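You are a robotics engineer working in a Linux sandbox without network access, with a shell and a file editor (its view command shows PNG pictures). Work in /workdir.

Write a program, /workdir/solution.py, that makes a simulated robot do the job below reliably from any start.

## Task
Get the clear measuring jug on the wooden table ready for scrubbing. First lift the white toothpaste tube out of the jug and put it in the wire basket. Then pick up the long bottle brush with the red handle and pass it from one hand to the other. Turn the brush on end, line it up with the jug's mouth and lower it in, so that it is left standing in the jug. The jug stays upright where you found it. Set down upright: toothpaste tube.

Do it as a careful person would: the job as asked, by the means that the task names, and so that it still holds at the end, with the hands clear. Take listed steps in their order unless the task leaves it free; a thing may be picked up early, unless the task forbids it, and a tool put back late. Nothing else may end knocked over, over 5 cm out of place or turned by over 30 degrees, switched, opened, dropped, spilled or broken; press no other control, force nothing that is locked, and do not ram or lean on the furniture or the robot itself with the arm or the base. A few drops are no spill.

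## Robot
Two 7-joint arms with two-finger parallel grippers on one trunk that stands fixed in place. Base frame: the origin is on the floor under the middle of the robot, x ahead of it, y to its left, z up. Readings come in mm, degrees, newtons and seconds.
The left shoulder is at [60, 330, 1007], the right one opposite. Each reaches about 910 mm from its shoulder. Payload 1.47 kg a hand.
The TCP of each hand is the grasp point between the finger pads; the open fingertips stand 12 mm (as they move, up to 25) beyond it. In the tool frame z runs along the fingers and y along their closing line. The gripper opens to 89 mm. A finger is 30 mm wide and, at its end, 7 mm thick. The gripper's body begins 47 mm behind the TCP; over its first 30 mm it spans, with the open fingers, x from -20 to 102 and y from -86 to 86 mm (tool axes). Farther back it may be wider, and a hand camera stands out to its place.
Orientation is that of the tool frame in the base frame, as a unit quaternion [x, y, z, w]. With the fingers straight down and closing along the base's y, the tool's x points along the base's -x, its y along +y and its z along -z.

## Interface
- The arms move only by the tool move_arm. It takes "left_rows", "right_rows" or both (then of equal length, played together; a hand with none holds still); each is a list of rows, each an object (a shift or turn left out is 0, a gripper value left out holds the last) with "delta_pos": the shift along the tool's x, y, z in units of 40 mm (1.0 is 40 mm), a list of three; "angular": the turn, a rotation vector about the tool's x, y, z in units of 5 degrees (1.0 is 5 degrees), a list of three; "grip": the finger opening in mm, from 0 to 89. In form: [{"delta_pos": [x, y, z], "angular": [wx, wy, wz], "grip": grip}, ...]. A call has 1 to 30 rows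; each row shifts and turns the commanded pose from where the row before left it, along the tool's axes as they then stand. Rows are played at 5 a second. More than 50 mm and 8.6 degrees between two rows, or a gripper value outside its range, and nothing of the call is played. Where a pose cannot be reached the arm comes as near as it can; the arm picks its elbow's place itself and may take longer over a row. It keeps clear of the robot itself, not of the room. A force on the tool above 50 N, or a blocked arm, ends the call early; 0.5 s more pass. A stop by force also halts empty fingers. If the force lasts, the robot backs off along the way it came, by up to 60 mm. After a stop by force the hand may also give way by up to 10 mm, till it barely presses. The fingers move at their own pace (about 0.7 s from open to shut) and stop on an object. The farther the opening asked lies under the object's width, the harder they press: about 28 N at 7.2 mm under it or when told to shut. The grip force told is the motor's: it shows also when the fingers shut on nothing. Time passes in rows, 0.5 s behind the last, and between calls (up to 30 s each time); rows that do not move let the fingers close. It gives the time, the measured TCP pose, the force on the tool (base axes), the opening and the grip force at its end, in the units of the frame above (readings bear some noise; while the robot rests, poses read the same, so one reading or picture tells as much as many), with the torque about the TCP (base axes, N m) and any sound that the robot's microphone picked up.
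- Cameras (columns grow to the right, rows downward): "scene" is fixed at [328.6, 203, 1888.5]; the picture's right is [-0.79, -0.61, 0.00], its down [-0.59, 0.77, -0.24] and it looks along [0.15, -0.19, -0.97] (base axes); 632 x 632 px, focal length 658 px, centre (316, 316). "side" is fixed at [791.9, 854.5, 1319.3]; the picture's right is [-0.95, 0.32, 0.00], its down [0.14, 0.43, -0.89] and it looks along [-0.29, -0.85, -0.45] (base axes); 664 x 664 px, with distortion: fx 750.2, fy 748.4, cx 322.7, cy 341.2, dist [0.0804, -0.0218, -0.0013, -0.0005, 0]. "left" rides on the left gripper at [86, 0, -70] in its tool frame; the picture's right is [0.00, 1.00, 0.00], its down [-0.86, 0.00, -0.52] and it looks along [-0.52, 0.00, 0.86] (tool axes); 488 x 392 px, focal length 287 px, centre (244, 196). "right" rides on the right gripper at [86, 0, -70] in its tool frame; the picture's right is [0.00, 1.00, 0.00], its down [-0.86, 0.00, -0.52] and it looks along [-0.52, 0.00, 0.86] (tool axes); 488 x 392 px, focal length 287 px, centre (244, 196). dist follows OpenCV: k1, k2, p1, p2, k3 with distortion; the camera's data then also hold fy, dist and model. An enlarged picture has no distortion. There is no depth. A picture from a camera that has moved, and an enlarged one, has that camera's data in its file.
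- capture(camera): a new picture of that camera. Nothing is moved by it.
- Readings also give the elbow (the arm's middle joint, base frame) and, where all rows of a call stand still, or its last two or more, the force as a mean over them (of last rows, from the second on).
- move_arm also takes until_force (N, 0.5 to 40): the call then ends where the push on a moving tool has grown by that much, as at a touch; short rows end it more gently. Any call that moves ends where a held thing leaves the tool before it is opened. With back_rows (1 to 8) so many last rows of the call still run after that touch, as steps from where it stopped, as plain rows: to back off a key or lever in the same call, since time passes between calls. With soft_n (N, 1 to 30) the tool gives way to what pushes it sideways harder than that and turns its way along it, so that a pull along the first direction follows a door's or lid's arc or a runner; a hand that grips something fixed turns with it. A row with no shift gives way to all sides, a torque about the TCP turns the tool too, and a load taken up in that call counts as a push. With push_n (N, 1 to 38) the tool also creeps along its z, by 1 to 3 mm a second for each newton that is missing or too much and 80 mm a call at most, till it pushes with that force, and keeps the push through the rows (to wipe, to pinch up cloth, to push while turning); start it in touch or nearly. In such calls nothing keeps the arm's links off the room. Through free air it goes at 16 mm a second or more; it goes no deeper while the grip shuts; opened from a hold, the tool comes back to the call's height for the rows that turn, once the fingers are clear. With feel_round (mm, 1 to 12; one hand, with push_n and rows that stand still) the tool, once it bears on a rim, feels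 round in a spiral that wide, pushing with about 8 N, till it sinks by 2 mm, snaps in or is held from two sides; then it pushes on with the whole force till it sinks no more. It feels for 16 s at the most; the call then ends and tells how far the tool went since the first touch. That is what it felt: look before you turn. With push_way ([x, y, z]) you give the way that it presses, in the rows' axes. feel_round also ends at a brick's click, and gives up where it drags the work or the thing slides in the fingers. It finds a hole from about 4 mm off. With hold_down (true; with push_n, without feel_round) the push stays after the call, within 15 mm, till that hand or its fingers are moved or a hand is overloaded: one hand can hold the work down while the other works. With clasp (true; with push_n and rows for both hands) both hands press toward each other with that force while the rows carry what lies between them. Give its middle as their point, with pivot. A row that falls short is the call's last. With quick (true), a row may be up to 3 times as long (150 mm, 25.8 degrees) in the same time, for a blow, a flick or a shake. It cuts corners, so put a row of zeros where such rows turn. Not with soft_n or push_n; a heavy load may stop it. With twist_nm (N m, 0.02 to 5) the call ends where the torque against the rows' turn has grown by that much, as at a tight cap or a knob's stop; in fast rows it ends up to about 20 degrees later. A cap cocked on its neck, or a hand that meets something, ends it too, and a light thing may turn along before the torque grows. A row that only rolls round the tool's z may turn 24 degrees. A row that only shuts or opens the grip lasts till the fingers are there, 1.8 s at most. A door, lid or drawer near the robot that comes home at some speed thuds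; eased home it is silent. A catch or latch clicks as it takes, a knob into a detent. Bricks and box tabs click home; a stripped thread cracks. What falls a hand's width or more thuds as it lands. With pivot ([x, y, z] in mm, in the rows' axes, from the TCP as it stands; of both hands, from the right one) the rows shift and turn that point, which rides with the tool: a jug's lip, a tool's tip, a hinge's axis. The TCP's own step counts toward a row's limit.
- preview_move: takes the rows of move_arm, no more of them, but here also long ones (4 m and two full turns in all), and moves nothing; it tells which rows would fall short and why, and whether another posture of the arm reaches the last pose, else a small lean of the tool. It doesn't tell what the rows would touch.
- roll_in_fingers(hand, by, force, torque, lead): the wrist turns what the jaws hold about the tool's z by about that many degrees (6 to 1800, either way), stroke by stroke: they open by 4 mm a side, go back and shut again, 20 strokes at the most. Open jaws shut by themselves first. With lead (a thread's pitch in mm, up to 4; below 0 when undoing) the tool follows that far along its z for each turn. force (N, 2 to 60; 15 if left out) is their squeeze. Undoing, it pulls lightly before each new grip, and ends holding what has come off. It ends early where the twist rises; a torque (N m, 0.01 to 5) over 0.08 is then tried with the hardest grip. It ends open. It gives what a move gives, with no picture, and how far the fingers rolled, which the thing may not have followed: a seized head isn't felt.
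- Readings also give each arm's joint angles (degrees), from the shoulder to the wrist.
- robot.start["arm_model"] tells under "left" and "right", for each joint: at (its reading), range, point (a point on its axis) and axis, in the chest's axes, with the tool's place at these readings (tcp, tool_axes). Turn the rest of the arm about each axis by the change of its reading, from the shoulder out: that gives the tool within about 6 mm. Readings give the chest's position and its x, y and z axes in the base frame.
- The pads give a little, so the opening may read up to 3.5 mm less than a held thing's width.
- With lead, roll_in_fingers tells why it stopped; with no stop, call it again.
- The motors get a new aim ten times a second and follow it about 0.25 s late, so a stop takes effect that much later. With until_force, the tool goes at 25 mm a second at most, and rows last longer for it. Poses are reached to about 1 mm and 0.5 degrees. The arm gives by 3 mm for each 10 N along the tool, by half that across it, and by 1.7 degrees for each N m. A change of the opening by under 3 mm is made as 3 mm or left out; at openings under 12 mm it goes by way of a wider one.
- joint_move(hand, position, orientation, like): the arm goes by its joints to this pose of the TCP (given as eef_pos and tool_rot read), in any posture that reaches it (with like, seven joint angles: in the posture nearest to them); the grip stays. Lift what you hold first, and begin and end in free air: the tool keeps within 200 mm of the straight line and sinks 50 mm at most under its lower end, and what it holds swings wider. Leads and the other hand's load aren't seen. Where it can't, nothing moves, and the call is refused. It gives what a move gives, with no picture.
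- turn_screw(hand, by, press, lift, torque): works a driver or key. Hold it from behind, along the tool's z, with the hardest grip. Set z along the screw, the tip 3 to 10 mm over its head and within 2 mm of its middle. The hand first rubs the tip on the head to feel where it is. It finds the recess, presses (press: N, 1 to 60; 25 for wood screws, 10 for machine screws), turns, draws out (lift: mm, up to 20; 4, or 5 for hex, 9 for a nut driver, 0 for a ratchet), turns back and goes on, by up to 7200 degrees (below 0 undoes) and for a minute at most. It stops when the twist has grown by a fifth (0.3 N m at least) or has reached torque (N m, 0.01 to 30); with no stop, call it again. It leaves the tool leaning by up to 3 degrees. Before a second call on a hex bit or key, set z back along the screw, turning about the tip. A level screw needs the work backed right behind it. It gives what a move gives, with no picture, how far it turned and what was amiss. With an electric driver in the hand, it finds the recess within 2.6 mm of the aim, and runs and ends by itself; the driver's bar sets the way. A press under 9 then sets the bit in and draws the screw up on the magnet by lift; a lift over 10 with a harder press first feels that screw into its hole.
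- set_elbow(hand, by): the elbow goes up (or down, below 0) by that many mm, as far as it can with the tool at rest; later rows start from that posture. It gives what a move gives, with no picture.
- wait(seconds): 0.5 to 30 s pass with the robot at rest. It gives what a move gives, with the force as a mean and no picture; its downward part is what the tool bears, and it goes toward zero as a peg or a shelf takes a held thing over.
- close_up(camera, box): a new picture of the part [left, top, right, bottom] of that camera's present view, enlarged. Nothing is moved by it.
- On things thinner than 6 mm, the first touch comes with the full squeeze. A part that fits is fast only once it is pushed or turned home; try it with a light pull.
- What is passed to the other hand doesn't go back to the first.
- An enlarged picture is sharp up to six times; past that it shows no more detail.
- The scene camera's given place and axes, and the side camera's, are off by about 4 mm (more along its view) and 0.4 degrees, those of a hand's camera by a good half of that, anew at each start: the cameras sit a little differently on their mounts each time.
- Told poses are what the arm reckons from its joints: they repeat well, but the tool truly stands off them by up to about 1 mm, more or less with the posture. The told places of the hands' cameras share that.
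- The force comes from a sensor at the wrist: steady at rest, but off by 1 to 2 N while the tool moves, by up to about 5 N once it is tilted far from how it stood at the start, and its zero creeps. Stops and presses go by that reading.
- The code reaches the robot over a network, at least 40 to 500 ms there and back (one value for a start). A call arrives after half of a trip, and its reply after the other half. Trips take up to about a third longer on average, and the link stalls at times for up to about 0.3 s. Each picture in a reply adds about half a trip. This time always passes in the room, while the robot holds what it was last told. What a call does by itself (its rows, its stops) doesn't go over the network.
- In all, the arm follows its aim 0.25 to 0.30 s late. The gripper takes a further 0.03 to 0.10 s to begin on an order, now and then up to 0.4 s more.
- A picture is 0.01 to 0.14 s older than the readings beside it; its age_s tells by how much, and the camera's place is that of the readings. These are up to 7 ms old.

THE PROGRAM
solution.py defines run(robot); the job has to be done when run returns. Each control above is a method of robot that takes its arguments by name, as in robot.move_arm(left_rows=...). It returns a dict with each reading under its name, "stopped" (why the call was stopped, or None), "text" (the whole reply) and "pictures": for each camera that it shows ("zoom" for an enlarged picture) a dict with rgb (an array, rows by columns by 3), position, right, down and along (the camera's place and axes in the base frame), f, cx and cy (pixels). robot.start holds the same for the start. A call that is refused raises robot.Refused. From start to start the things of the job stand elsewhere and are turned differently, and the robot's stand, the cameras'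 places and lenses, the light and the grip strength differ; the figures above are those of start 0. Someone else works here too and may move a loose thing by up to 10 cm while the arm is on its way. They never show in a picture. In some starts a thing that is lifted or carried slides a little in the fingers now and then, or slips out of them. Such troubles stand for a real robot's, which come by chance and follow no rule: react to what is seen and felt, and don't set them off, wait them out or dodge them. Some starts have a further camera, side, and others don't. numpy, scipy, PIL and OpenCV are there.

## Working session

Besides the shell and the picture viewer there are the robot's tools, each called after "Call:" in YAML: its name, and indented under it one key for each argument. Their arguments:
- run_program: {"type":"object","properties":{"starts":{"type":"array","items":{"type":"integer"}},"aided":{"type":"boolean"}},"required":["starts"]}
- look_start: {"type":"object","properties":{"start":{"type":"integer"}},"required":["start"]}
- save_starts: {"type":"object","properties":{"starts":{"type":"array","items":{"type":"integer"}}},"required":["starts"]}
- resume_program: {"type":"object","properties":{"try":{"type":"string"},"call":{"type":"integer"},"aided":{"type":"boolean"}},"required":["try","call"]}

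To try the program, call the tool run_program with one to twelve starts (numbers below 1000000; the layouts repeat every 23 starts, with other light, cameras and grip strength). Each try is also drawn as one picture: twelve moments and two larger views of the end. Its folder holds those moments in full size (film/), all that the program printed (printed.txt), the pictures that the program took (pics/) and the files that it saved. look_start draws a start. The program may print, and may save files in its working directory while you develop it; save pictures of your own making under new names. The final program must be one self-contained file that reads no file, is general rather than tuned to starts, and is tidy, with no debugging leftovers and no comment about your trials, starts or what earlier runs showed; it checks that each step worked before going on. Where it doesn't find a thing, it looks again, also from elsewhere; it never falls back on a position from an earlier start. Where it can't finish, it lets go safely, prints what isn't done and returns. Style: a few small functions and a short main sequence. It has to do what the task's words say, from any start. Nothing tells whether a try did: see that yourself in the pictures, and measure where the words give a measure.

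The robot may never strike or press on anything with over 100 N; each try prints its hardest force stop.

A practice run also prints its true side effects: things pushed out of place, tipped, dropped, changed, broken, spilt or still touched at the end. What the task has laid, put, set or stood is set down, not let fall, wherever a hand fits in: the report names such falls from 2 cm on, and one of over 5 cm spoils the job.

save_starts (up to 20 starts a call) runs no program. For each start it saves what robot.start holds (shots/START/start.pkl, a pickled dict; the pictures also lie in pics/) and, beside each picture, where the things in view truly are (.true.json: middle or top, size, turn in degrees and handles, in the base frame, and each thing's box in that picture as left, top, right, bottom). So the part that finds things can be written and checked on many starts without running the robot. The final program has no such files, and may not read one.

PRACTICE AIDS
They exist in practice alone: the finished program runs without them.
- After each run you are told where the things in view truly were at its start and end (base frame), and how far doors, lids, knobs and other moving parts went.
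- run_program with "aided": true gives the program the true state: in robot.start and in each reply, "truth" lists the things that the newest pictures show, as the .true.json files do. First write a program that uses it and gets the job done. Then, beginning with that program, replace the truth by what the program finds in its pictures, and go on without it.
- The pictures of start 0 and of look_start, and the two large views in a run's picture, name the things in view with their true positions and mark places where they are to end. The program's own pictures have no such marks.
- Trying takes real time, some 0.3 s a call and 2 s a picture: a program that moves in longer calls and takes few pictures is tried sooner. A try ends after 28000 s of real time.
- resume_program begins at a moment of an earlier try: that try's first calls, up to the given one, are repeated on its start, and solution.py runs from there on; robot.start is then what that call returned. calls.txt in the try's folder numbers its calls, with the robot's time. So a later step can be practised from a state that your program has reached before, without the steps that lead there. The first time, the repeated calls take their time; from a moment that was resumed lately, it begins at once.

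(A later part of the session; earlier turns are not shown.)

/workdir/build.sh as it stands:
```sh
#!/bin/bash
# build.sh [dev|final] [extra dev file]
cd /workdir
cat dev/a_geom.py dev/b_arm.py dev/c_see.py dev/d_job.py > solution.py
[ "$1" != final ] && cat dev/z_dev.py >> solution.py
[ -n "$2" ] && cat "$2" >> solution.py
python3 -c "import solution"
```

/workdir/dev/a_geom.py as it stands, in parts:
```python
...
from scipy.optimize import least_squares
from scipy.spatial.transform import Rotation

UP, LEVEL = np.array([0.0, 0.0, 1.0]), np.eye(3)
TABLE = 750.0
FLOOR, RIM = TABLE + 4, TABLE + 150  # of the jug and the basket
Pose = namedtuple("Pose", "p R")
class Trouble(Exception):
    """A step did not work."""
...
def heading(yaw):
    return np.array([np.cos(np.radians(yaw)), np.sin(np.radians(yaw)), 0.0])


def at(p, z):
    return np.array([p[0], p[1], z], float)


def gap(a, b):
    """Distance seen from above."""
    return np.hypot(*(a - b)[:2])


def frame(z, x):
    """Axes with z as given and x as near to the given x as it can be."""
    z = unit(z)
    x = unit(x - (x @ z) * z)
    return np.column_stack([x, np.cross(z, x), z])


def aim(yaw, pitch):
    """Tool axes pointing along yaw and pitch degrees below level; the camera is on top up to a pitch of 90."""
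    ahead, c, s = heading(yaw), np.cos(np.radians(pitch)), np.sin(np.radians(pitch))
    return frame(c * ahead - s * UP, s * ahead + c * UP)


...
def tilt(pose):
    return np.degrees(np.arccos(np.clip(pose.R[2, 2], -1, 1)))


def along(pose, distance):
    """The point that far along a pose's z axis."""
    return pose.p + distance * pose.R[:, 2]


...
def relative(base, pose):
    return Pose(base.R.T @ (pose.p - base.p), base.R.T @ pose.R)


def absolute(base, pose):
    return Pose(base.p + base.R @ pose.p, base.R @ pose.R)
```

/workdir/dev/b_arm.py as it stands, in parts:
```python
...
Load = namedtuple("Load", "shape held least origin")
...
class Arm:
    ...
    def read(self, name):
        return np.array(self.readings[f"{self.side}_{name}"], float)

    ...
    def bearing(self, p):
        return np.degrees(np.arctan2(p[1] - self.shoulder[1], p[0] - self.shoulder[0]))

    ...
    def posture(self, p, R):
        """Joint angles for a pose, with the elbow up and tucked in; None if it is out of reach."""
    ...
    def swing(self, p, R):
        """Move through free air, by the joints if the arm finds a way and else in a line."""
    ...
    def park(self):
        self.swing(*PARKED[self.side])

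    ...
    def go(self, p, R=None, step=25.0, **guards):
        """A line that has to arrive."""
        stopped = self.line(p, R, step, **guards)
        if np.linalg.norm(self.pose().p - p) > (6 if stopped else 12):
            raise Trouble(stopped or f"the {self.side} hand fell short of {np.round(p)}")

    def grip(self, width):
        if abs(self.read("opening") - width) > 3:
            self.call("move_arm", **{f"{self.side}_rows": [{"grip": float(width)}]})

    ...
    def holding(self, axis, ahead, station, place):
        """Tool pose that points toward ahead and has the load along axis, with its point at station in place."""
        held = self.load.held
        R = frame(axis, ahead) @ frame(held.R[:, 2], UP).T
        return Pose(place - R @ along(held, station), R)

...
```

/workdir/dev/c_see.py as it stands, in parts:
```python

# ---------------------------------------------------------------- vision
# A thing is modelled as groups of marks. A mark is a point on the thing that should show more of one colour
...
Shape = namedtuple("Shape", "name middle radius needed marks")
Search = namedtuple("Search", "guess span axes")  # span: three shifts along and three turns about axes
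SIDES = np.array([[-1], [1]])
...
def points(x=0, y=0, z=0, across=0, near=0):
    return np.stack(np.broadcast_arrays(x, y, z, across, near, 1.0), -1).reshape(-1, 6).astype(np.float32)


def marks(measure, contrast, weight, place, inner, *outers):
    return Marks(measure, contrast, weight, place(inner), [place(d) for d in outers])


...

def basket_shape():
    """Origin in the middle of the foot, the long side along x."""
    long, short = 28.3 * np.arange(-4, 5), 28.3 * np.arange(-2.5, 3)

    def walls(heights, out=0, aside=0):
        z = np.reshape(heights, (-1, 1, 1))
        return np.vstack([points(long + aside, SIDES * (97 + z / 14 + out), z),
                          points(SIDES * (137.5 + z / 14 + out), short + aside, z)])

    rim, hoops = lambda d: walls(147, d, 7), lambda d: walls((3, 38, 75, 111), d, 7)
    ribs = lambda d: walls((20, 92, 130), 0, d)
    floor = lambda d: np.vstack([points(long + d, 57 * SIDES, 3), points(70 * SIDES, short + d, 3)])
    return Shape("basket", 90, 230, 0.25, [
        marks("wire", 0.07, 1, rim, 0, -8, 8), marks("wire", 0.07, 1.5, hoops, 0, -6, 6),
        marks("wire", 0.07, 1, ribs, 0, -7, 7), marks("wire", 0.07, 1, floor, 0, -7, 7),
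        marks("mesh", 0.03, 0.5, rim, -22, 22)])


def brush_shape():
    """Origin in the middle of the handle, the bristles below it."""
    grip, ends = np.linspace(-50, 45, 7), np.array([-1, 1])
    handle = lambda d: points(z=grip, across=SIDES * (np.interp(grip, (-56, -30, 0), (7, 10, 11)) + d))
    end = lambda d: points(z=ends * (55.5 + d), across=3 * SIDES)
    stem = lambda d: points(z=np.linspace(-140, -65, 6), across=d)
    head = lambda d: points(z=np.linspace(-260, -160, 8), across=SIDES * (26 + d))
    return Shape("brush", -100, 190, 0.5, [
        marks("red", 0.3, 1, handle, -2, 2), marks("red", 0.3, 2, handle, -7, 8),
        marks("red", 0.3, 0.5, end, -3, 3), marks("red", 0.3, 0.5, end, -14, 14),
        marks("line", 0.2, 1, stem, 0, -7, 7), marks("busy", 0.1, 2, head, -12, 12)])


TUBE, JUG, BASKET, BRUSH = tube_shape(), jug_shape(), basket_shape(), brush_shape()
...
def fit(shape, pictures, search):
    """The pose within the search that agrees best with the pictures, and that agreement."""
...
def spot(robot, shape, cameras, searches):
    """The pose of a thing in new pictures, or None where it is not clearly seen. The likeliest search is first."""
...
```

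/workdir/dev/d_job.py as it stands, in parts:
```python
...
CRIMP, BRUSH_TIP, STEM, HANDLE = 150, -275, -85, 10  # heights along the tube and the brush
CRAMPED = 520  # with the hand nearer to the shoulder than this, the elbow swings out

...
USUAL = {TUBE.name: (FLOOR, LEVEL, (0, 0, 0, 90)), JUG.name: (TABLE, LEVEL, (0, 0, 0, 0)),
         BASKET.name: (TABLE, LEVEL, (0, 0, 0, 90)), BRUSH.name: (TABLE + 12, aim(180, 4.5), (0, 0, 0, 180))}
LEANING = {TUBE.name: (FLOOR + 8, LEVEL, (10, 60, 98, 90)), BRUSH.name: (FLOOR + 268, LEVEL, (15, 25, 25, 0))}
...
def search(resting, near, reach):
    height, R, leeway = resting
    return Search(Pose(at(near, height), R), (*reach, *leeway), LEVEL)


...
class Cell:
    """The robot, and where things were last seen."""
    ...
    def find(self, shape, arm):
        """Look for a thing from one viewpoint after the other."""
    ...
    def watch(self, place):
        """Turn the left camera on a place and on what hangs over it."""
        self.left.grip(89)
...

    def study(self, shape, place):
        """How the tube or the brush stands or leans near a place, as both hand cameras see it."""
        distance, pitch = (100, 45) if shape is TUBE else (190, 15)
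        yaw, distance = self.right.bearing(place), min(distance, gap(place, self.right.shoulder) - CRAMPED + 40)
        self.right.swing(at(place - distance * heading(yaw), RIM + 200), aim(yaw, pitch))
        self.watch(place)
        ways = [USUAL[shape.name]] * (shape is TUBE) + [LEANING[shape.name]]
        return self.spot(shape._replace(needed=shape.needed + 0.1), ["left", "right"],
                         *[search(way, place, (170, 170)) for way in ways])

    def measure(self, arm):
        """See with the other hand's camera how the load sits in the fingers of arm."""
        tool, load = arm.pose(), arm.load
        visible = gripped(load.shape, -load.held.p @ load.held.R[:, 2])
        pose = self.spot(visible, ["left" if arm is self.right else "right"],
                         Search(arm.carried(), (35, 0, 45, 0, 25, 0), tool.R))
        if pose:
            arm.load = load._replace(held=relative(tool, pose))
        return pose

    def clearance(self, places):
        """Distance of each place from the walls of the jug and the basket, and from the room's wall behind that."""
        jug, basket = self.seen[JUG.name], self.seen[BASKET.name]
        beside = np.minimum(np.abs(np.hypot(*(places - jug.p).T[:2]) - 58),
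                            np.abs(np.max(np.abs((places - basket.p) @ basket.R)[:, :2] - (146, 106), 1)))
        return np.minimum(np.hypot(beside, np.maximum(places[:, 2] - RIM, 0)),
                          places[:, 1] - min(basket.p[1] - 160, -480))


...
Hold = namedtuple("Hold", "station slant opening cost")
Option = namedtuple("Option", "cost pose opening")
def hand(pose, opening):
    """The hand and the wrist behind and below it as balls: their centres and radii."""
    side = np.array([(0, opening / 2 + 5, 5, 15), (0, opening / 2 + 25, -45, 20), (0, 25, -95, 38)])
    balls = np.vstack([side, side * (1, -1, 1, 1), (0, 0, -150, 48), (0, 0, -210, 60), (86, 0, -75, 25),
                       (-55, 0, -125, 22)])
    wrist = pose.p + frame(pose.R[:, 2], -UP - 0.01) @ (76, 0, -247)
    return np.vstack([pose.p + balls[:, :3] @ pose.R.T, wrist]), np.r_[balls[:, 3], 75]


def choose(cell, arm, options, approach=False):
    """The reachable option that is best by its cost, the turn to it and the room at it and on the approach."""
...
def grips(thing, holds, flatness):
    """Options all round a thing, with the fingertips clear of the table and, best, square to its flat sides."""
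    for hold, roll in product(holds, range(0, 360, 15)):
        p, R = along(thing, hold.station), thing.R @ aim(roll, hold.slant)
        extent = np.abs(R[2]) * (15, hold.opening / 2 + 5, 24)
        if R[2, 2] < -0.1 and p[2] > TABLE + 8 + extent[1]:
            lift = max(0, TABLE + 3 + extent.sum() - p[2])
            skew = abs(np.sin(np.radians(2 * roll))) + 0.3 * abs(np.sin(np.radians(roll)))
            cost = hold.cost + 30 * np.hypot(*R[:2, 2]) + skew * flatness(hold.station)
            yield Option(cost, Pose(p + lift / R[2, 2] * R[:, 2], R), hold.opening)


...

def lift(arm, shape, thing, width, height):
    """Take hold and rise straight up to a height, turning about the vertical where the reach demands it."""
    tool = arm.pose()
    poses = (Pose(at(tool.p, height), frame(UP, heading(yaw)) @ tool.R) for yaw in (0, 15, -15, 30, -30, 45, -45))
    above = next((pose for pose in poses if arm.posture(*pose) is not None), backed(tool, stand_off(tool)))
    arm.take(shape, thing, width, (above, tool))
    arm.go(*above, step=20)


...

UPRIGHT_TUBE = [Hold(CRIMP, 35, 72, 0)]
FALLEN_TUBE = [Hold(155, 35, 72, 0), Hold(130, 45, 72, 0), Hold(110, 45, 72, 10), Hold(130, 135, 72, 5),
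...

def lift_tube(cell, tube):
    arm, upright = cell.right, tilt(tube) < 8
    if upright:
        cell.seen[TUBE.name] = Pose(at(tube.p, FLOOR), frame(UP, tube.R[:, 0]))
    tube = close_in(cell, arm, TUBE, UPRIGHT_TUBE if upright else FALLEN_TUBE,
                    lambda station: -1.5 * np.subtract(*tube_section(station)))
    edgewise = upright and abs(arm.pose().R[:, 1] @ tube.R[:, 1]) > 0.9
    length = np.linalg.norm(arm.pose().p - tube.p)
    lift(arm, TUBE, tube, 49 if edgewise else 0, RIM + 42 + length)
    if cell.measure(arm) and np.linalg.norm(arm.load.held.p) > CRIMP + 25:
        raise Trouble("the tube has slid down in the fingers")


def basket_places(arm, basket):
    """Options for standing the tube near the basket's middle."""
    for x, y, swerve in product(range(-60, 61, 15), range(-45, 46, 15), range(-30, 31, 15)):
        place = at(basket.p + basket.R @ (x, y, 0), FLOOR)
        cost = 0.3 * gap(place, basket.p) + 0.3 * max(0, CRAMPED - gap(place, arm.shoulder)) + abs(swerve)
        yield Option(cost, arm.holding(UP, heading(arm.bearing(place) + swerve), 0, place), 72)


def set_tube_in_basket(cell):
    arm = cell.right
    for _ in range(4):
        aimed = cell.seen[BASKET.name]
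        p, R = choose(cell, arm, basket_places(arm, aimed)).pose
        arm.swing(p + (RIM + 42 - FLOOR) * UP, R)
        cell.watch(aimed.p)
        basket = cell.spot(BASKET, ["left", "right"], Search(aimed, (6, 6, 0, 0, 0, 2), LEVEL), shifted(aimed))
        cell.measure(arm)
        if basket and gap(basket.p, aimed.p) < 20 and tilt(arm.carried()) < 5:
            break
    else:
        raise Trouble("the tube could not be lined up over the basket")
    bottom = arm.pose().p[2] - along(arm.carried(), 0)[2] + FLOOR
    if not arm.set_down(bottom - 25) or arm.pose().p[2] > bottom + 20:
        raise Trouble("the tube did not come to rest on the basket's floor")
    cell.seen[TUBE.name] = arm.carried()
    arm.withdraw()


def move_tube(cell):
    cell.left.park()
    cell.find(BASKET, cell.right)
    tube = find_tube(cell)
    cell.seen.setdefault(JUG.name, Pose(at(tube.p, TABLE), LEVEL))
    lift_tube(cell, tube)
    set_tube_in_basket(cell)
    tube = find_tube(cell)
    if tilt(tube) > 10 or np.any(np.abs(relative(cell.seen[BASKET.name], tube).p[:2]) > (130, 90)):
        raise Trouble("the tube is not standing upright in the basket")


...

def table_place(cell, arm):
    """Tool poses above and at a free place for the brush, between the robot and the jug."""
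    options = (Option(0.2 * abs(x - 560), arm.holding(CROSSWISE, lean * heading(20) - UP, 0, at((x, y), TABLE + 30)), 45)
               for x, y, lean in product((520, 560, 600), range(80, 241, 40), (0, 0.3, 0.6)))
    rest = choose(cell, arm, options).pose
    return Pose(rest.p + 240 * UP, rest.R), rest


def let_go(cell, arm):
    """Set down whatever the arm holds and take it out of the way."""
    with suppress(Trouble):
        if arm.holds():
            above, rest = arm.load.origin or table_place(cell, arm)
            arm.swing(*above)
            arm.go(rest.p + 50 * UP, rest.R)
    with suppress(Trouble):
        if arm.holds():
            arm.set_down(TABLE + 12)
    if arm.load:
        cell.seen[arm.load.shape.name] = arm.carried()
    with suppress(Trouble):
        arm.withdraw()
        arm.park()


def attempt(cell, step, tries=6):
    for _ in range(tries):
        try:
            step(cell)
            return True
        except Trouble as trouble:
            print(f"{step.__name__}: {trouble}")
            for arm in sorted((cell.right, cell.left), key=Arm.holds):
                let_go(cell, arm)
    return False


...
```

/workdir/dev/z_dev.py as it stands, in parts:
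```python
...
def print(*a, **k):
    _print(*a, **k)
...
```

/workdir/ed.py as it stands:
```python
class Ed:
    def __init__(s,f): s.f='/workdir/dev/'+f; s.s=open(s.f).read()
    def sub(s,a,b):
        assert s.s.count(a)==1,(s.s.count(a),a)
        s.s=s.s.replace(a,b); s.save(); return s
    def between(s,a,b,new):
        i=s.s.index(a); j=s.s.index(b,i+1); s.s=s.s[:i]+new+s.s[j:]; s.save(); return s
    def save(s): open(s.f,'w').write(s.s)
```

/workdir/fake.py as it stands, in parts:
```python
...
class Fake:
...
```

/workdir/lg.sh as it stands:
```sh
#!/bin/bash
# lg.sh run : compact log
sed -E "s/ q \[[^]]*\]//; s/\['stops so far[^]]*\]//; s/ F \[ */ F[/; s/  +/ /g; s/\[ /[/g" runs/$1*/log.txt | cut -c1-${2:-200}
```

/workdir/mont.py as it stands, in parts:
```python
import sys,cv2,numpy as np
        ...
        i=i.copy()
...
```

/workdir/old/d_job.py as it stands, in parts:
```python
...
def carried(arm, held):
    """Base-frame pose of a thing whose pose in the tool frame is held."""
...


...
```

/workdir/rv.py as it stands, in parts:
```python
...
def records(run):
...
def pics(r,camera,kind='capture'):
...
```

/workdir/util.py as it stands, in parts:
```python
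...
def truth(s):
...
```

```bash
cd /workdir && cat t10.py; echo ------; cat t11.py; echo ------; cat util.py fake.py; ./lg.sh 023_start14 220
```

```text
from rv import *
np.set_printoptions(precision=2)
recs=[r for run in sorted(glob.glob('runs/02[0-3]*')) for r in records(run) if r['shape']=='basket']
top=[r for r in recs if r['cameras']==['right'] and r['t']<10][::2];left=[r for r in recs if 'left' in r['cameras']][::3]
def prep(r,c):
    p=pics(r,c,'last');T=fit(BASKET,[p],Search(r['true'],(7,7,0,0,0,2),I))[0]
    return p,measures(p,p['f']/np.linalg.norm(along(T,90)-p['position'])),T
D=[prep(r,'right') for r in top]+[prep(r,'left') for r in left]
long, short = 28.3 * np.arange(-4, 5), 28.3 * np.arange(-2.5, 3)
def sc(place,d):
    S=BASKET._replace(marks=[marks('wire',0.15,1,place,0,-d,d)])
    return np.mean([agreement(S,p,m,T.p[None],T.R[None])[0] for p,m,T in D])
for z0 in (3,38,75,111,147):
    a=max((sc(lambda d:points(long[1:]-14,SIDES*(w+d),z),6),w,z) for z in range(z0-8,z0+9,2) for w in np.arange(93,112,1))
    b=max((sc(lambda d:points(SIDES*(w+d),short[1:]-14,z),6),w,z) for z in range(z0-8,z0+9,2) for w in np.arange(133,152,1))
    print(z0,'%.2f %.0f %.0f'%a,'| %.2f %.0f %.0f'%b)
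for z in (20,92,130):
    print(z,'ribs %.2f %.1f'%max((sc(lambda d:points(long*k/28.3+d,SIDES*(97+z/14),z),7),k) for k in np.arange(27,32,.2)),'%.2f %.1f'%max((sc(lambda d:points(SIDES*(137.5+z/14),short*k/28.3+d,z),7),k) for k in np.arange(27,32,.2)))
------
from rv import *
a=records('runs/023_start13');b=records('runs/023_start14');c=records('runs/023_start12')
r=b[0];print('basket true score',fit(BASKET,[pics(r,'right')],Search(r['true'],(8,8,0,0,0,3),I))[1],r['score'])
r=a[9];print('tube true',fit(TUBE,[pics(r,k,'last') for k in ('left','right')],Search(r['true'],(8,8,0,0,0,10),I))[1])
show([a[9],b[0],b[9],c[20]],cols=4,scale=0.9)
exec(open('dev/b_arm.py').read())
for n in range(23):
    class R: start=pickle.load(open(f'shots/{n}/start.pkl','rb'))
    rd=dict(R.start);A=Arm(R,'right',rd);q0=A.read('joint angles');q=A.posture(np.array([520,-250,1250.]),aim(5,62))
    print(n,q0[:3].round(),[round(A.forward(q0+s*(q-q0))[1]) for s in (0,.25,.5,1)],end=' | ')
------
import numpy as np,cv2,json,pickle,glob
from mont import mont
def loadpic(path):
    c=json.load(open(path.replace('.png','.json')))
    c={k:(np.array(v) if isinstance(v,list) else v) for k,v in c.items()}
    c['rgb']=cv2.imread(path)[:,:,::-1].copy();return c
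def start(s): return pickle.load(open(f'/workdir/shots/{s}/start.pkl','rb'))
def truth(s):
    T={}
    for f in glob.glob(f'/workdir/shots/{s}/pics/*.true.json'):
        for t in json.load(open(f))['things']: T[t['name']]=t
    return T
def project(cam,P):
    d=np.asarray(P,float)-cam['position'];z=d@cam['along']
    x=d@cam['right']/z;y=d@cam['down']/z
    if 'dist' in cam:
        k1,k2,p1,p2,k3=cam['dist'];r=x*x+y*y;s=1+r*(k1+r*(k2+r*k3))
        x,y=x*s+2*p1*x*y+p2*(r+2*x*x),y*s+p1*(r+2*y*y)+2*p2*x*y
    return np.stack([cam['cx']+cam['f']*x,cam['cy']+cam.get('fy',cam['f'])*y],-1)
def ray(cam,u,v):
    d=cam['along']+cam['right']*(u-cam['cx'])/cam['f']+cam['down']*(v-cam['cy'])/cam.get('fy',cam['f']);return d/np.linalg.norm(d)
def onz(cam,u,v,z):
    d=ray(cam,u,v);return cam['position']+d*(z-cam['position'][2])/d[2]
def ortho(cam,z,x0,x1,y0,y1,res):
    X,Y=np.meshgrid(np.arange(x1,x0,-res),np.arange(y1,y0,-res),indexing='ij')
    u=project(cam,np.stack([X,Y,0*X+z],-1)).astype(np.float32)-0.5
    return cv2.remap(cam['rgb'],u[...,0],u[...,1],cv2.INTER_LINEAR)
import pickle,numpy as np
class Fake:
    class Refused(Exception): pass
    def __init__(s,n=0): s.start=pickle.load(open(f'/workdir/shots/{n}/start.pkl','rb'))
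join L t3 [430 470 1200] y-20 p50 F[-2.1 -0.6 -0.3] op 88.9 0.0 out0 
join R t6 [520 -250 1250] y5 p62 F[-0.2 -0.1 0.1] op 88.9 0.1 out155 
SPOT#0 asket right t6 0.65/0.66 ok p [687 -262 750] tilt 0 (true 0) err [34 1 0] 0deg WRONG
SPOT#1 tube right t6 0.67/0.78 ok p [727 93 754] tilt 0 (true 0) err [-3 0 0] 1deg
join R t15 [643 40 1099] y32 p45 F[-0.3 -0.9 -0.2] op 88.9 0.0 out134 
join L t17 [628 366 1140] y-70 p-5 F[-1.9 0.4 0.9] op 88.9 0.1 out0 
SPOT#2 tube left+right t17 0.77/0.68/0.84 ok p [730 90 754] tilt 0 (true 0) err [0 -3 0] 2deg
CHOSE cost 25 room 2 [730. 90. 904.] z [81.9 2.3 -57.4] x [57.3 1.6 81.9] 0.7s
join R t24 [636 88 970] y2 p35 F[-0.2 0. 0.1] op 88.9 0.0 out29 
move R t25 [636 88 970] y2 p35 F[-0.1 -0.7 0.2] op 72.1 0.0 out-112 
SPOT#3 tube right t25 0.86/0.86 ok p [729 94 754] tilt 0 (true 0) err [-1 1 0] 0deg
move R t27 [688 94 933] y0 p35 F[0.2 0.1 0.7] op 72.1 0.1 out-118 
SPOT#4 tube right t27 0.70/0.71 ok p [729 97 754] tilt 0 (true 0) err [-1 4 0] 1deg
move R t30 [729 97 904] y-1 p35 F[-0.1 -0.9 -0.5] op 72.1 0.1 out-130 
move R t32 [729 97 904] y-1 p35 F[-0.2 -0.8 -0.1] op 55.6 19.4 out-132 
move R t35 [729 97 1092] y-1 p35 F[0. -0.2 -1.5] op 55.6 19.1 out-78 
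SPOT#5 tube left t35 0.74/0.74 ok p [729 97 946] tilt 2 (true 1) err [-3 2 3] 2deg
CHOSE cost 5 room 21 [676. -262. 900.] z [79.8 8.8 -59.6] x [59.2 6.5 80.3] 0.2s
join R t38 [675 -262 1087] y6 p37 F[-0.1 -0.3 -1.9] op 55.6 19.3 out135 
join L t39 [588 10 1140] y-70 p-5 F[-2.1 0.1 1.5] op 88.9 0.1 out0 
SPOT#6 asket left+right t39 0.37/0.38/0.35 ok p [689 -266 750] tilt 0 (true 0) err [36 -3 0] 0deg WRONG
SPOT#7 tube left t39 0.79/0.77 ok p [674 -262 941] tilt 1 (true 2) err [-3 2 4] 1deg
wait R t44 [676 -262 1087] y6 p37 F[0.2 -0.3 -1.3] op 55.6 18.9 out135 
move R t48 [674 -260 1025] y7 p36 F[0.1 0.6 0.2] op 49.3 0.2 out132 stopped in row 16 (right hand): the held thing left the tool; the commanded pose ['heard: thud']
PRINT move_tube: the toothpaste tube slipped out of the right hand
move R t48 [674 -260 1025] y7 p36 F[0.3 -0.9 0.1] op 72.1 0.1 out129 
move R t50 [618 -266 1067] y7 p36 F[0.4 -0.3 0. ] op 72.1 0.0 out143 
join R t52 [559 -200 1150] y15 p45 F[0.1 -0.3 0. ] op 72.1 0.1 out143 
move L t53 [563 76 1134] y-70 p-5 F[-2.1 0.3 1.4] op 88.9 0.1 out0 
join L t56 [430 470 1200] y-20 p50 F[-2.2 -0.6 -0.3] op 88.9 0.1 out0 
join R t57 [520 -251 1250] y5 p62 F[0.4 -0.7 0.1] op 72.1 0.1 out140 
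SPOT#8 asket right t57 0.60/0.60/0.63 ok p [654 -264 750] tilt 0 (true 0) err [1 0 0] 0deg
join R t63 [572 -271 1100] y7 p45 F[0.1 -0.6 0. ] op 72.1 0.0 out144 
join L t66 [573 12 1140] y-70 p-5 F[-2.3 0.3 1.2] op 88.9 0.0 out0 
SPOT#9 tube left+right t66 0.45/0.96/0.98 ok p [690 -239 780] tilt 96 (true 97) err [0 2 6] 0deg
PRINT move_tube: the right hand has no way to get there
move R t72 [523 -277 1149] y7 p45 F[0. -0.4 0.2] op 72.1 0.1 out145 
join R t73 [560 -199 1150] y15 p45 F[-0.3 -0.5 0. ] op 72.1 0.1 out146 
move L t74 [549 78 1134] y-70 p-5 F[-2.3 0.2 1.4] op 88.9 0.2 out0 
join L t78 [430 469 1199] y-20 p50 F[-2.2 -0.6 -0.4] op 88.9 0.0 out0 
join R t80 [520 -250 1250] y5 p62 F[0.1 -0.7 0. ] op 72.1 0.1 out141 
SPOT#10 asket right t80 0.59/0.59/0.63 ok p [654 -264 750] tilt 0 (true 0) err [1 0 0] 0deg
join R t86 [591 -253 1100] y8 p45 F[0.1 -0.4 -0.2] op 72.1 0.0 out139 
join L t89 [591 34 1140] y-70 p-5 F[-2.4 -0.1 1.1] op 88.9 0.1 out0 
SPOT#11 tube left+right t89 0.40/0.92/0.94 ok p [692 -236 775] tilt 92 (true 97) err [2 5 6] 0deg
PRINT move_tube: the right hand has no way to get there
move R t94 [542 -261 1149] y8 p45 F[-0.1 -0.8 -0.2] op 72.1 0.0 out146 
join R t95 [561 -200 1150] y15 p45 F[0. -0.4 -0.3] op 72.1 0.1 out146 
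move L t97 [567 99 1134] y-70 p-5 F[-2.3 -0.1 1.2] op 88.9 0.0 out0 
join L t100 [431 469 1200] y-20 p50 F[-2.3 -0.6 0. ] op 88.9 0.0 out0 
join R t102 [520 -250 1249] y5 p62 F[0.3 -0.5 -0.2] op 72.1 0.0 out142 
SPOT#12 asket right t102 0.61/0.61/0.65 ok p [654 -264 750] tilt 0 (true 0) err [1 0 0] 0deg
join R t108 [594 -251 1100] y8 p45 F[-0.2 -0.4 -0.1] op 72.1 0.1 out140 
join L t112 [593 36 1140] y-70 p-5 F[-2.4 0. 1. ] op 88.9 0.1 out0 
SPOT#13 tube left+right t112 0.41/0.92/0.93 ok p [688 -241 776] tilt 97 (true 97) err [0 -1 1] 0deg
PRINT move_tube: the right hand has no way to get there
move R t118 [545 -259 1149] y8 p45 F[-0.4 -0.5 -0.2] op 72.1 0.1 out147 
join R t119 [560 -200 1150] y15 p45 F[0.1 -0.7 0.1] op 72.1 0.1 out145 
move L t121 [570 101 1134] y-70 p-5 F[-2.2 0. 1. ] op 88.9 0.1 out0 
join L t124 [430 470 1200] y-20 p50 F[-2.5 -0.9 -0.1] op 88.9 0.1 out0 
join R t126 [520 -250 1250] y6 p62 F[0.3 -0.4 0.2] op 72.1 0.2 out140 
SPOT#14 asket right t126 0.59/0.59/0.59 ok p [686 -262 750] tilt 0 (true 0) err [33 2 0] 0deg WRONG
join R t131 [589 -255 1100] y8 p45 F[0.2 -0.3 0.1] op 72.1 0.2 out141 
join L t134 [589 32 1140] y-70 p-5 F[-2.1 0.1 1.2] op 88.9 0.0 out0 
SPOT#15 tube left+right t134 0.40/0.93/0.95 ok p [690 -243 776] tilt 96 (true 97) err [1 -2 2] 0deg
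PRINT move_tube: the right hand has no way to get there
move R t140 [540 -262 1149] y8 p45 F[0.4 -0.6 0. ] op 72.1 0.0 out148 
join R t141 [560 -200 1149] y15 p45 F[-0.6 0.2 0.3] op 72.1 0.2 out146 
move L t143 [566 97 1134] y-70 p-5 F[-2.3 0. 1. ] op 88.9 0.1 out0 
join L t146 [430 469 1199] y-20 p50 F[-2.4 -0.5 -0.3] op 88.9 0.0 out0 
join R t148 [520 -249 1250] y5 p62 F[-0.2 0.1 -0.5] op 72.1 0.0 out140 
SPOT#16 asket right t148 0.59/0.59/0.61 ok p [654 -264 750] tilt 0 (true 0) err [1 0 0] 0deg
join R t154 [591 -256 1099] y8 p45 F[0.1 -0.5 0.3] op 72.1 0.1 out141 
join L t157 [591 30 1140] y-70 p-5 F[-2. 0. 1.4] op 88.9 0.1 out0 
SPOT#17 tube left+right t157 0.38/0.94/0.95 ok p [687 -239 780] tilt 97 (true 97) err [0 1 5] 0deg
PRINT move_tube: the right hand has no way to get there
move R t162 [542 -263 1149] y8 p45 F[0.1 -0.4 -0.1] op 72.1 0.0 out148 
join R t164 [560 -200 1150] y15 p45 F[0.2 -0.2 0.2] op 72.1 0.1 out146 
move L t165 [567 95 1134] y-70 p-5 F[-2.2 0. 1.2] op 88.9 0.0 out0 
join L t169 [430 469 1200] y-20 p50 F[-2. -1. -0.2] op 88.9 0.0 out0 
PRINT Not done: the tube is not standing in the basket, and the brush is not in the jug.
```

```bash
cd /workdir && cat > t12.py <<'EOF'
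from rv import *
import os
recs=[r for run in sorted(glob.glob('runs/02[0-3]*')) if os.path.exists(run+'/records.pkl') for r in records(run) if r['shape']=='basket' and r['true'] is not None]
top=[r for r in recs if r['cameras']==['right']]
seen=set();T=[]
for r in top:
    k=(r['id'].split('#')[0])
    if k not in seen or (k=='023_start14' and len(T)<40 and r['t']>120): T.append(r);seen.add(k)
joint=[r for r in recs if r['cameras']==['left','right']]
def model(w,contrast=0.07,mc=0.03):
    long, short = 28.2 * np.arange(-4, 5), 28.2 * np.arange(-2.5, 3)
    def walls(heights, out=0, aside=0):
        z = np.reshape(heights, (-1, 1, 1))
        hx,hy=np.interp(z,(3,38,147),(136.5,140.5,147)),np.interp(z,(3,111,147),(96,105,106))
        return np.vstack([points(long + aside, SIDES * (hy + out), z), points(SIDES * (hx + out), short + aside, z)])
    rim, hoops = lambda d: walls(147, d, 7), lambda d: walls((3, 38, 75, 111), d, 7)
    ribs = lambda d: walls((20, 92, 130), 0, d)
    floor = lambda d: np.vstack([points(long + d, 57 * SIDES, 3), points(70 * SIDES, short + d, 3)])
    M=[marks("wire", contrast, w[0], rim, 0, -8, 8), marks("wire", contrast, w[1], hoops, 0, -6, 6),
        marks("wire", contrast, w[2], ribs, 0, -7, 7), marks("wire", contrast, w[3], floor, 0, -7, 7),
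        marks("mesh", mc, w[4], rim, -22, 22)]
    return Shape("basket", 90, 230, 0.25,[m for m in M if m.weight])
def run(S,r):
    cams=r['cameras'];best=-1
    for s in r['searches']:
        pose,score=fit(S,[pics(r,c) for c in cams],s) if best<0.85 else (None,best)
        if score>best+0.05: best,closer=score,Search(pose,np.minimum(s.span,10),s.axes)
    pose,score=fit(S,[pics(r,c,'last') for c in cams],closer)
    return gap(pose.p,r['true'].p),score
if __name__=='__main__':
    print(len(T),len(joint))
    for w in eval(sys.argv[1]):
        S=model(*w)
        t=time.time()
        a=np.array([run(S,r) for r in T]);b=np.array([run(S,r) for r in joint])
        print(w,'%.0fs'%(time.time()-t));print(' top err',a[:,0].round().astype(int),'sc %.2f..%.2f'%(a[:,1].min(),a[:,1].max()));print(' joint err',b[:,0].round().astype(int),'sc',(100*b[:,1]).round().astype(int),flush=True)
EOF
export OMP_NUM_THREADS=1
(python3 t12.py "[((1,1.5,1,1,.5),),((2,1,.5,.5,1),)]" > v/o1.txt &) ; python3 t12.py "[((2,0,0,0,1),),((2,1,0,0,1),)]" > v/o2.txt; sleep 20; cat v/o1.txt v/o2.txt
```

```text
22 9
((1, 1.5, 1, 1, 0.5),) 79s
 top err [4 7 0 4 4 2 5 3 3 5 1 5 4 2 5 7 2 2 2 2 3 5] sc 0.53..0.83
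 joint err [ 1  5  4 10  3  2  1  5  3] sc [33 37 39 45 43 39 48 31 35]
22 9
((2, 0, 0, 0, 1),) 28s
 top err [3 8 4 3 5 3 3 1 2 5 3 5 3 2 2 8 2 2 4 1 1 4] sc 0.67..1.00
 joint err [ 2  9  6  6  2  5  2 31  5] sc [47 43 52 54 52 43 42 39 37]
((2, 1, 0, 0, 1),) 55s
 top err [ 4  6  2  2  5  3  2  1  1  4  1  4  4  3  3  7 16  2 17  0  1  4] sc 0.58..0.96
 joint err [1 3 4 6 2 1 1 7 5] sc [41 38 45 49 45 39 41 29 37]
```

```bash
cd /workdir && sleep 30; cat v/o1.txt; export OMP_NUM_THREADS=1
(python3 t12.py "[((1,1.5,1,1,.5),),((1.5,1.5,1,1,1),)]" > v/o1.txt &) ; python3 t12.py "[((2,1.5,1,1,1),),((2,1,.5,.5,1),)]" > v/o2.txt; sleep 10; cat v/o1.txt v/o2.txt
```

```text
22 9
((1, 1.5, 1, 1, 0.5),) 79s
 top err [4 7 0 4 4 2 5 3 3 5 1 5 4 2 5 7 2 2 2 2 3 5] sc 0.53..0.83
 joint err [ 1  5  4 10  3  2  1  5  3] sc [33 37 39 45 43 39 48 31 35]
22 9
((1, 1.5, 1, 1, 0.5),) 84s
 top err [4 7 0 4 4 2 5 3 3 5 1 5 4 2 5 7 2 2 2 2 3 5] sc 0.53..0.83
 joint err [ 1  5  4 10  3  2  1  5  3] sc [33 37 39 45 43 39 48 31 35]
((1.5, 1.5, 1, 1, 1),) 77s
 top err [4 7 0 4 4 2 5 3 3 5 1 5 3 2 5 7 2 2 2 2 4 4] sc 0.57..0.85
 joint err [1 4 2 9 3 2 0 5 3] sc [34 34 40 44 44 39 46 30 36]
3 28 33]
22 9
((2, 1.5, 1, 1, 1),) 81s
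 top err [4 7 0 4 4 2 5 3 3 5 1 5 3 2 4 7 2 1 1 2 3 4] sc 0.54..0.86
 joint err [1 5 3 8 3 2 0 8 8] sc [35 36 39 44 44 39 46 29 32]
((2, 1, 0.5, 0.5, 1),) 76s
 top err [4 7 0 2 4 1 2 3 3 5 1 5 3 2 2 7 2 0 1 1 3 4] sc 0.56..0.89
 joint err [ 1  4  2  8 36  2  1  7  3] sc [37 34 41 46 35 38 43 28 33]
```

```bash
cd /workdir && cp -r dev old/dev_0230 && python3 - <<'EOF'
from ed import Ed
c=Ed('c_see.py')
c.between('def basket_shape():','def brush_shape():','''def basket_shape():
    """Origin in the middle of the foot, the long side along x."""
    long, short = 28.2 * np.arange(-4, 5), 28.2 * np.arange(-2.5, 3)

    def walls(heights, out=0, aside=0):
        z = np.reshape(heights, (-1, 1, 1))
        end, side = np.interp(z, (3, 38, 147), (136.5, 140.5, 147)), np.interp(z, (3, 111, 147), (96, 105, 106))
        return np.vstack([points(long + aside, SIDES * (side + out), z), points(SIDES * (end + out), short + aside, z)])

    rim = lambda d: walls(147, d, 7)
    hoops = lambda d: walls((3, 38, 75, 111), d, 7)
    ribs = lambda d: walls((20, 92, 130), 0, d)
    floor = lambda d: np.vstack([points(long + d, 57 * SIDES, 3), points(70 * SIDES, short + d, 3)])
    return Shape("basket", 90, 230, 0.25, [
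        marks("wire", 0.07, 1.5, rim, 0, -8, 8), marks("wire", 0.07, 1.5, hoops, 0, -6, 6),
        marks("wire", 0.07, 1, ribs, 0, -7, 7), marks("wire", 0.07, 1, floor, 0, -7, 7),
        marks("mesh", 0.03, 1, rim, -22, 22)])


''')
d=Ed('d_job.py')
d.between('    def study(self','    def measure(','''    def study(self, shape, place):
        """How the tube or the brush stands or leans near a place, as both hand cameras see it."""
        if shape is BRUSH:
            (distance, pitch), ways = (190, 15), [LEANING]
        else:
            near = gap(place, self.right.shoulder) < CRAMPED + 60
            (distance, pitch), ways = (-50, 70) if near else (100, 45), [USUAL, LEANING]
        yaw = self.right.bearing(place)
        self.right.swing(at(place - distance * heading(yaw), RIM + 200), aim(yaw, pitch))
        self.watch(place)
        return self.spot(shape._replace(needed=shape.needed + 0.1), ["left", "right"],
                         *[search(way[shape.name], place, (170, 170)) for way in ways])

''')
d.between('    def clearance(self','# ------------------------','''    def outside(self, places):
        """How far each place lies outside the jug's wall and outside the basket's, seen from above."""
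        jug, basket = self.seen[JUG.name], self.seen[BASKET.name]
        return np.array([np.hypot(*(places - jug.p).T[:2]) - 58,
                         np.max(np.abs((places - basket.p) @ basket.R)[:, :2] - (146, 106), 1)])

    def clearance(self, places):
        """Distance of each place from the walls of the jug and the basket, and from the room's wall behind that."""
        beside, above = np.abs(self.outside(places)).min(0), np.maximum(places[:, 2] - RIM, 0)
        return np.minimum(np.hypot(beside, above), places[:, 1] - min(self.seen[BASKET.name].p[1] - 160, -480))


''')
d.sub("(86, 0, -75, 25),","(86, 0, -75, 20),")
d.sub("lift = max(0, TABLE + 3 + extent.sum() - p[2])","lift = max(0, FLOOR + 1 + extent.sum() - p[2])")
d.sub('''def lift(arm, shape, thing, width, height):
''','''def lift(arm, shape, thing, width, height):
''')
d.between('UPRIGHT_TUBE = ','def lift_tube','''# A fallen tube is best held so that it can go straight into the basket, next best so that it can be stood on
# the table, and else in any way that gets it to a more open place.
UPRIGHT_TUBE = [Hold(CRIMP, 35, 72, 0)]
FALLEN_TUBE = [Hold(station, slant, 72 if station > 80 else 56, cost) for heights, slants, cost in (
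    ((155,), (35, 55, 80), 0), ((130,), (45, 65, 110, 135), 5),
    ((45, 70, 95), (28, 45, 65, 115, 135), 20),
    ((25, 45, 70, 95), (-15, 0, 15, 160, 180, 195), 70)) for station, slant in product(heights, slants)]


def find_tube(cell):
    """Study the place where the tube was last, and then one part of the table after the other."""
    last = cell.seen.get(TUBE.name, cell.seen[JUG.name])
    for place in (last.p, cell.seen[BASKET.name].p, (700, 100), (620, -100), (600, -330), (650, 280)):
        with suppress(Trouble):
            tube = cell.study(TUBE, at(place, TABLE))
            if tube:
                return tube
    raise Trouble("the toothpaste tube was not found")


''')
d.sub('''    lift(arm, TUBE, tube, 49 if edgewise else 0, RIM + 42 + length)
''','''    lift(arm, TUBE, tube, 49 if edgewise else 0, RIM + 42 + length)
    if not upright:
        arm.load = arm.load._replace(origin=None)
''')
d.sub("range(-60, 61, 15), range(-45, 46, 15), range(-30, 31, 15)","range(-90, 91, 15), range(-45, 46, 15), range(-30, 31, 15)")
d.sub("arm.swing(p + (RIM + 42 - FLOOR) * UP, R)","arm.swing(at(p, max(p[2] + RIM + 42 - FLOOR, HOVER)), R)")
d.sub("CRAMPED = 520 ","HOVER = RIM + 190  # height of a hand that carries something over the things on the table\nCRAMPED = 520 ")
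d.between('def move_tube(cell):','    lift_tube(cell, tube)','''def move_tube(cell):
    cell.find(JUG, cell.left)
    cell.find(BRUSH, cell.left)
    cell.left.park()
    cell.find(BASKET, cell.right)
    tube = find_tube(cell)
''')
d.between('def table_place(cell','def let_go','''def spine(shape, pose):
    """Points from end to end of the tube or the brush."""
    return along(pose, shape.middle + shape.radius * np.linspace(-0.85, 0.85, 9)[:, None])


def table_places(cell, arm):
    """Options for putting the load on the open table: the tube best upright, else lying across the arm's way."""
    shape, brush = arm.load.shape, spine(BRUSH, cell.seen[BRUSH.name])
    for place in product(range(510, 661, 30), range(-340, 261, 30)):
        yaw = arm.bearing(place)
        ways = [(80 + 20 * lean, heading(yaw + side), lean * heading(yaw) - UP, shape.middle, at(place, TABLE + 30))
                for side, lean in product((-90, -60, 60, 90), (0, 0.4))]
        for cost, *way in ways + ([(0, UP, heading(yaw), 0, at(place, TABLE))] if shape is TUBE else []):
            pose = arm.holding(*way)
            load = spine(shape, absolute(pose, arm.load.held))
            room = min(cell.outside(load).min(), cdist(load[:, :2], brush[:, :2]).min() if shape is TUBE else np.inf)
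            if room > 45 and load[:, 0].min() > cell.seen[JUG.name].p[0] - 270:
                yield Option(cost + 200 * np.exp(-room / 40) + 0.3 * max(0, CRAMPED - gap(pose.p, arm.shoulder)), pose, 56)


''')
d.sub('''            above, rest = arm.load.origin or table_place(cell, arm)
            arm.swing(*above)
''','''            rest = choose(cell, arm, table_places(cell, arm)).pose if not arm.load.origin else None
            above, rest = arm.load.origin or (Pose(at(rest.p, RIM + 130), rest.R), rest)
            arm.swing(*above)
''')
d.sub("def attempt(cell, step, tries=6):","def attempt(cell, step, tries=8):")
Ed('a_geom.py').sub("from scipy.spatial.transform","from scipy.spatial.distance import cdist\nfrom scipy.spatial.transform")
EOF
cat > dev/x2.py <<'EOF'

import os
_set = set_tube_in_basket
DONE = []
def set_tube_in_basket(cell):
    if DONE: return _set(cell)
    DONE.append(1)
    arm = cell.right; rng = np.random.default_rng(int.from_bytes(os.urandom(4), 'little'))
    kind = rng.choice(KINDS)
    p, R = choose(cell, arm, basket_places(arm, cell.seen[BASKET.name])).pose
    p = at(p, 1092); p0, R0 = arm.pose()
    s = {'basket': 1, 'way': rng.uniform(0.15, 0.9), 'jug': rng.uniform(0.02, 0.12)}[kind]
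    Rs = R0 @ Rotation.from_rotvec(s * Rotation.from_matrix(R0.T @ R).as_rotvec()).as_matrix()
    Rs = Rotation.from_rotvec(np.radians(rng.normal(0, 3, 3))).as_matrix() @ Rs
    arm.swing(p0 + s * (p - p0), Rs)
    if kind == 'basket': arm.go(arm.pose().p - rng.uniform(0, 130) * UP)
    print('DROP', kind, '%.2f' % s, arm.pose().p.round())
    arm.grip(89)
    cell.seen[TUBE.name] = arm.carried(); arm.load = None
    raise Trouble('test drop')
KINDS = ['basket', 'basket', 'way', 'way', 'jug']
def move_brush(cell): pass
EOF
./build.sh dev dev/x2.py
cat > t13.py <<'EOF'
# offline: free table places for every layout
import time,sys
exec(''.join(open(f'dev/{f}.py').read() for f in ('a_geom','b_arm','c_see','d_job')))
from fake import Fake
from util import truth
np.set_printoptions(precision=0,suppress=True,linewidth=200)
def cell_of(n):
    c=Cell(Fake(n));T=truth(n)
    t=T['measuring jug'];c.seen['jug']=Pose(at(np.array(t['centre'])-15*heading(t['yaw']),750),LEVEL)
    t=T['basket'];c.seen['basket']=Pose(at(t['top'],750),frame(UP,heading(t['yaw'])))
    b=T['bottle brush'];h=np.array(b['handles'][0]);c.seen['brush']=Pose(h,frame(h-np.array(b['centre']),UP))
    return c
def load(shape,st,sl):
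    return Load(shape,relative(Pose(np.array([0,0,st*1.]),aim(0,sl)),Pose(np.zeros(3),LEVEL)),0,None)
if __name__=='__main__':
  for n in range(23):
    try: c=cell_of(n)
    except KeyError as e: print(n,'missing',e);continue
    a=c.right;out=[]
    for l in (load(TUBE,70,28),load(TUBE,60,180),load(BRUSH,10,15)):
        a.load=l;t=time.time()
        try:
            o=choose(c,a,table_places(c,a));P=absolute(o.pose,l.held)
            out.append('%3.0f %s t%3.0f up%d %.0fs'%(o.cost,along(P,l.shape.middle)[:2],tilt(P),a.posture(at(o.pose.p,RIM+130),o.pose.R) is not None,time.time()-t))
        except Trouble as e: out.append('NONE %.0fs'%(time.time()-t))
    print(n,c.seen['basket'].p[:2],' | '.join(out),flush=True)
EOF
OMP_NUM_THREADS=1 python3 t13.py
```

```text
0 [ 506. -288.]  26 [510. 200.] t  0 up1 0s |  95 [570. -10.] t 90 up1 0s |  96 [570.  80.] t 90 up0 0s
1 [ 566. -420.]   5 [510. 110.] t  0 up1 0s |  90 [510. -70.] t 90 up1 0s |  94 [510.  20.] t 90 up0 1s
2 [ 536. -222.]  17 [630. 260.] t  0 up1 0s | 114 [600.  80.] t 90 up1 0s | 115 [570. 110.] t 90 up0 1s
3 [ 573. -214.]   7 [510. 260.] t  0 up1 0s |  86 [510. 170.] t 90 up1 0s | 130 [570. 140.] t 90 up0 1s
4 [ 593. -296.]  13 [660. 260.] t  0 up1 0s | 129 [600. -40.] t 90 up1 0s | 108 [540.  50.] t 90 up0 1s
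5 [ 595. -286.]   4 [540.  80.] t  0 up1 0s |  93 [600.  50.] t 90 up1 0s | 101 [630.  50.] t 90 up0 1s
6 [ 582. -380.]   7 [600. 260.] t  0 up1 0s |  93 [ 540. -100.] t 90 up1 0s |  83 [510.  50.] t 90 up0 0s
7 [ 573. -114.]   9 [ 660. -340.] t  0 up1 0s | NONE 0s | NONE 0s
8 [ 506. -266.]   2 [660. 260.] t  0 up1 0s | 104 [570. 110.] t 90 up1 1s | 138 [630. -40.] t 90 up1 2s
9 [ 620. -336.]  25 [540. 260.] t  0 up1 0s | 111 [600. -70.] t 90 up1 0s | 101 [630.  20.] t 90 up0 1s
10 [ 509. -226.]   4 [630. 260.] t  0 up1 0s | 113 [570. 170.] t 90 up0 1s | 131 [570.  80.] t 90 up0 1s
11 [ 583. -437.]   3 [510. -40.] t  0 up1 0s |  85 [ 570. -130.] t 90 up1 0s |  85 [510.  50.] t 90 up0 0s
12 [ 572. -363.]  22 [660. 260.] t  0 up1 0s |  99 [ 660. -160.] t 90 up1 0s |  91 [570.  20.] t 90 up1 0s
13 [ 535. -164.]   9 [510. 200.] t  0 up1 0s | 102 [540. 170.] t 90 up0 0s | 102 [570. 140.] t 90 up0 0s
14 [ 653. -263.]  20 [660. 260.] t  0 up1 0s | 145 [630.  50.] t 90 up0 0s | 115 [570.  80.] t 90 up0 1s
15 [ 551. -227.]  11 [510. 200.] t  0 up1 0s |  90 [510. 110.] t 90 up1 0s | 133 [570.  80.] t 90 up0 1s
16 [ 601. -350.]   3 [510.  20.] t  0 up1 0s |  89 [540. -70.] t 90 up1 0s |  85 [510.  80.] t 90 up0 0s
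17 [ 650. -402.]   2 [540.  20.] t  0 up1 0s |  85 [570. -70.] t 90 up1 0s |  83 [540.  50.] t 90 up0 0s
18 [ 577. -270.]  11 [510.  80.] t  0 up1 0s | 105 [540.  80.] t 90 up1 0s | 113 [570. 110.] t 90 up0 1s
19 [ 558. -243.]  19 [570.  80.] t  0 up1 0s | 112 [630.  20.] t 90 up1 0s | 109 [570. 110.] t 90 up0 0s
20 [ 582. -309.]   3 [540.  20.] t  0 up1 0s |  92 [570.  20.] t 90 up1 0s | 100 [540.  50.] t 90 up0 1s
21 [ 582. -205.]   8 [600. 200.] t  0 up1 0s | 104 [570.  80.] t 90 up1 0s | NONE 1s
22 [ 590. -290.]   2 [540.  80.] t  0 up1 0s |  94 [540.  80.] t 90 up1 0s | 105 [630.  20.] t 90 up0 1s
```

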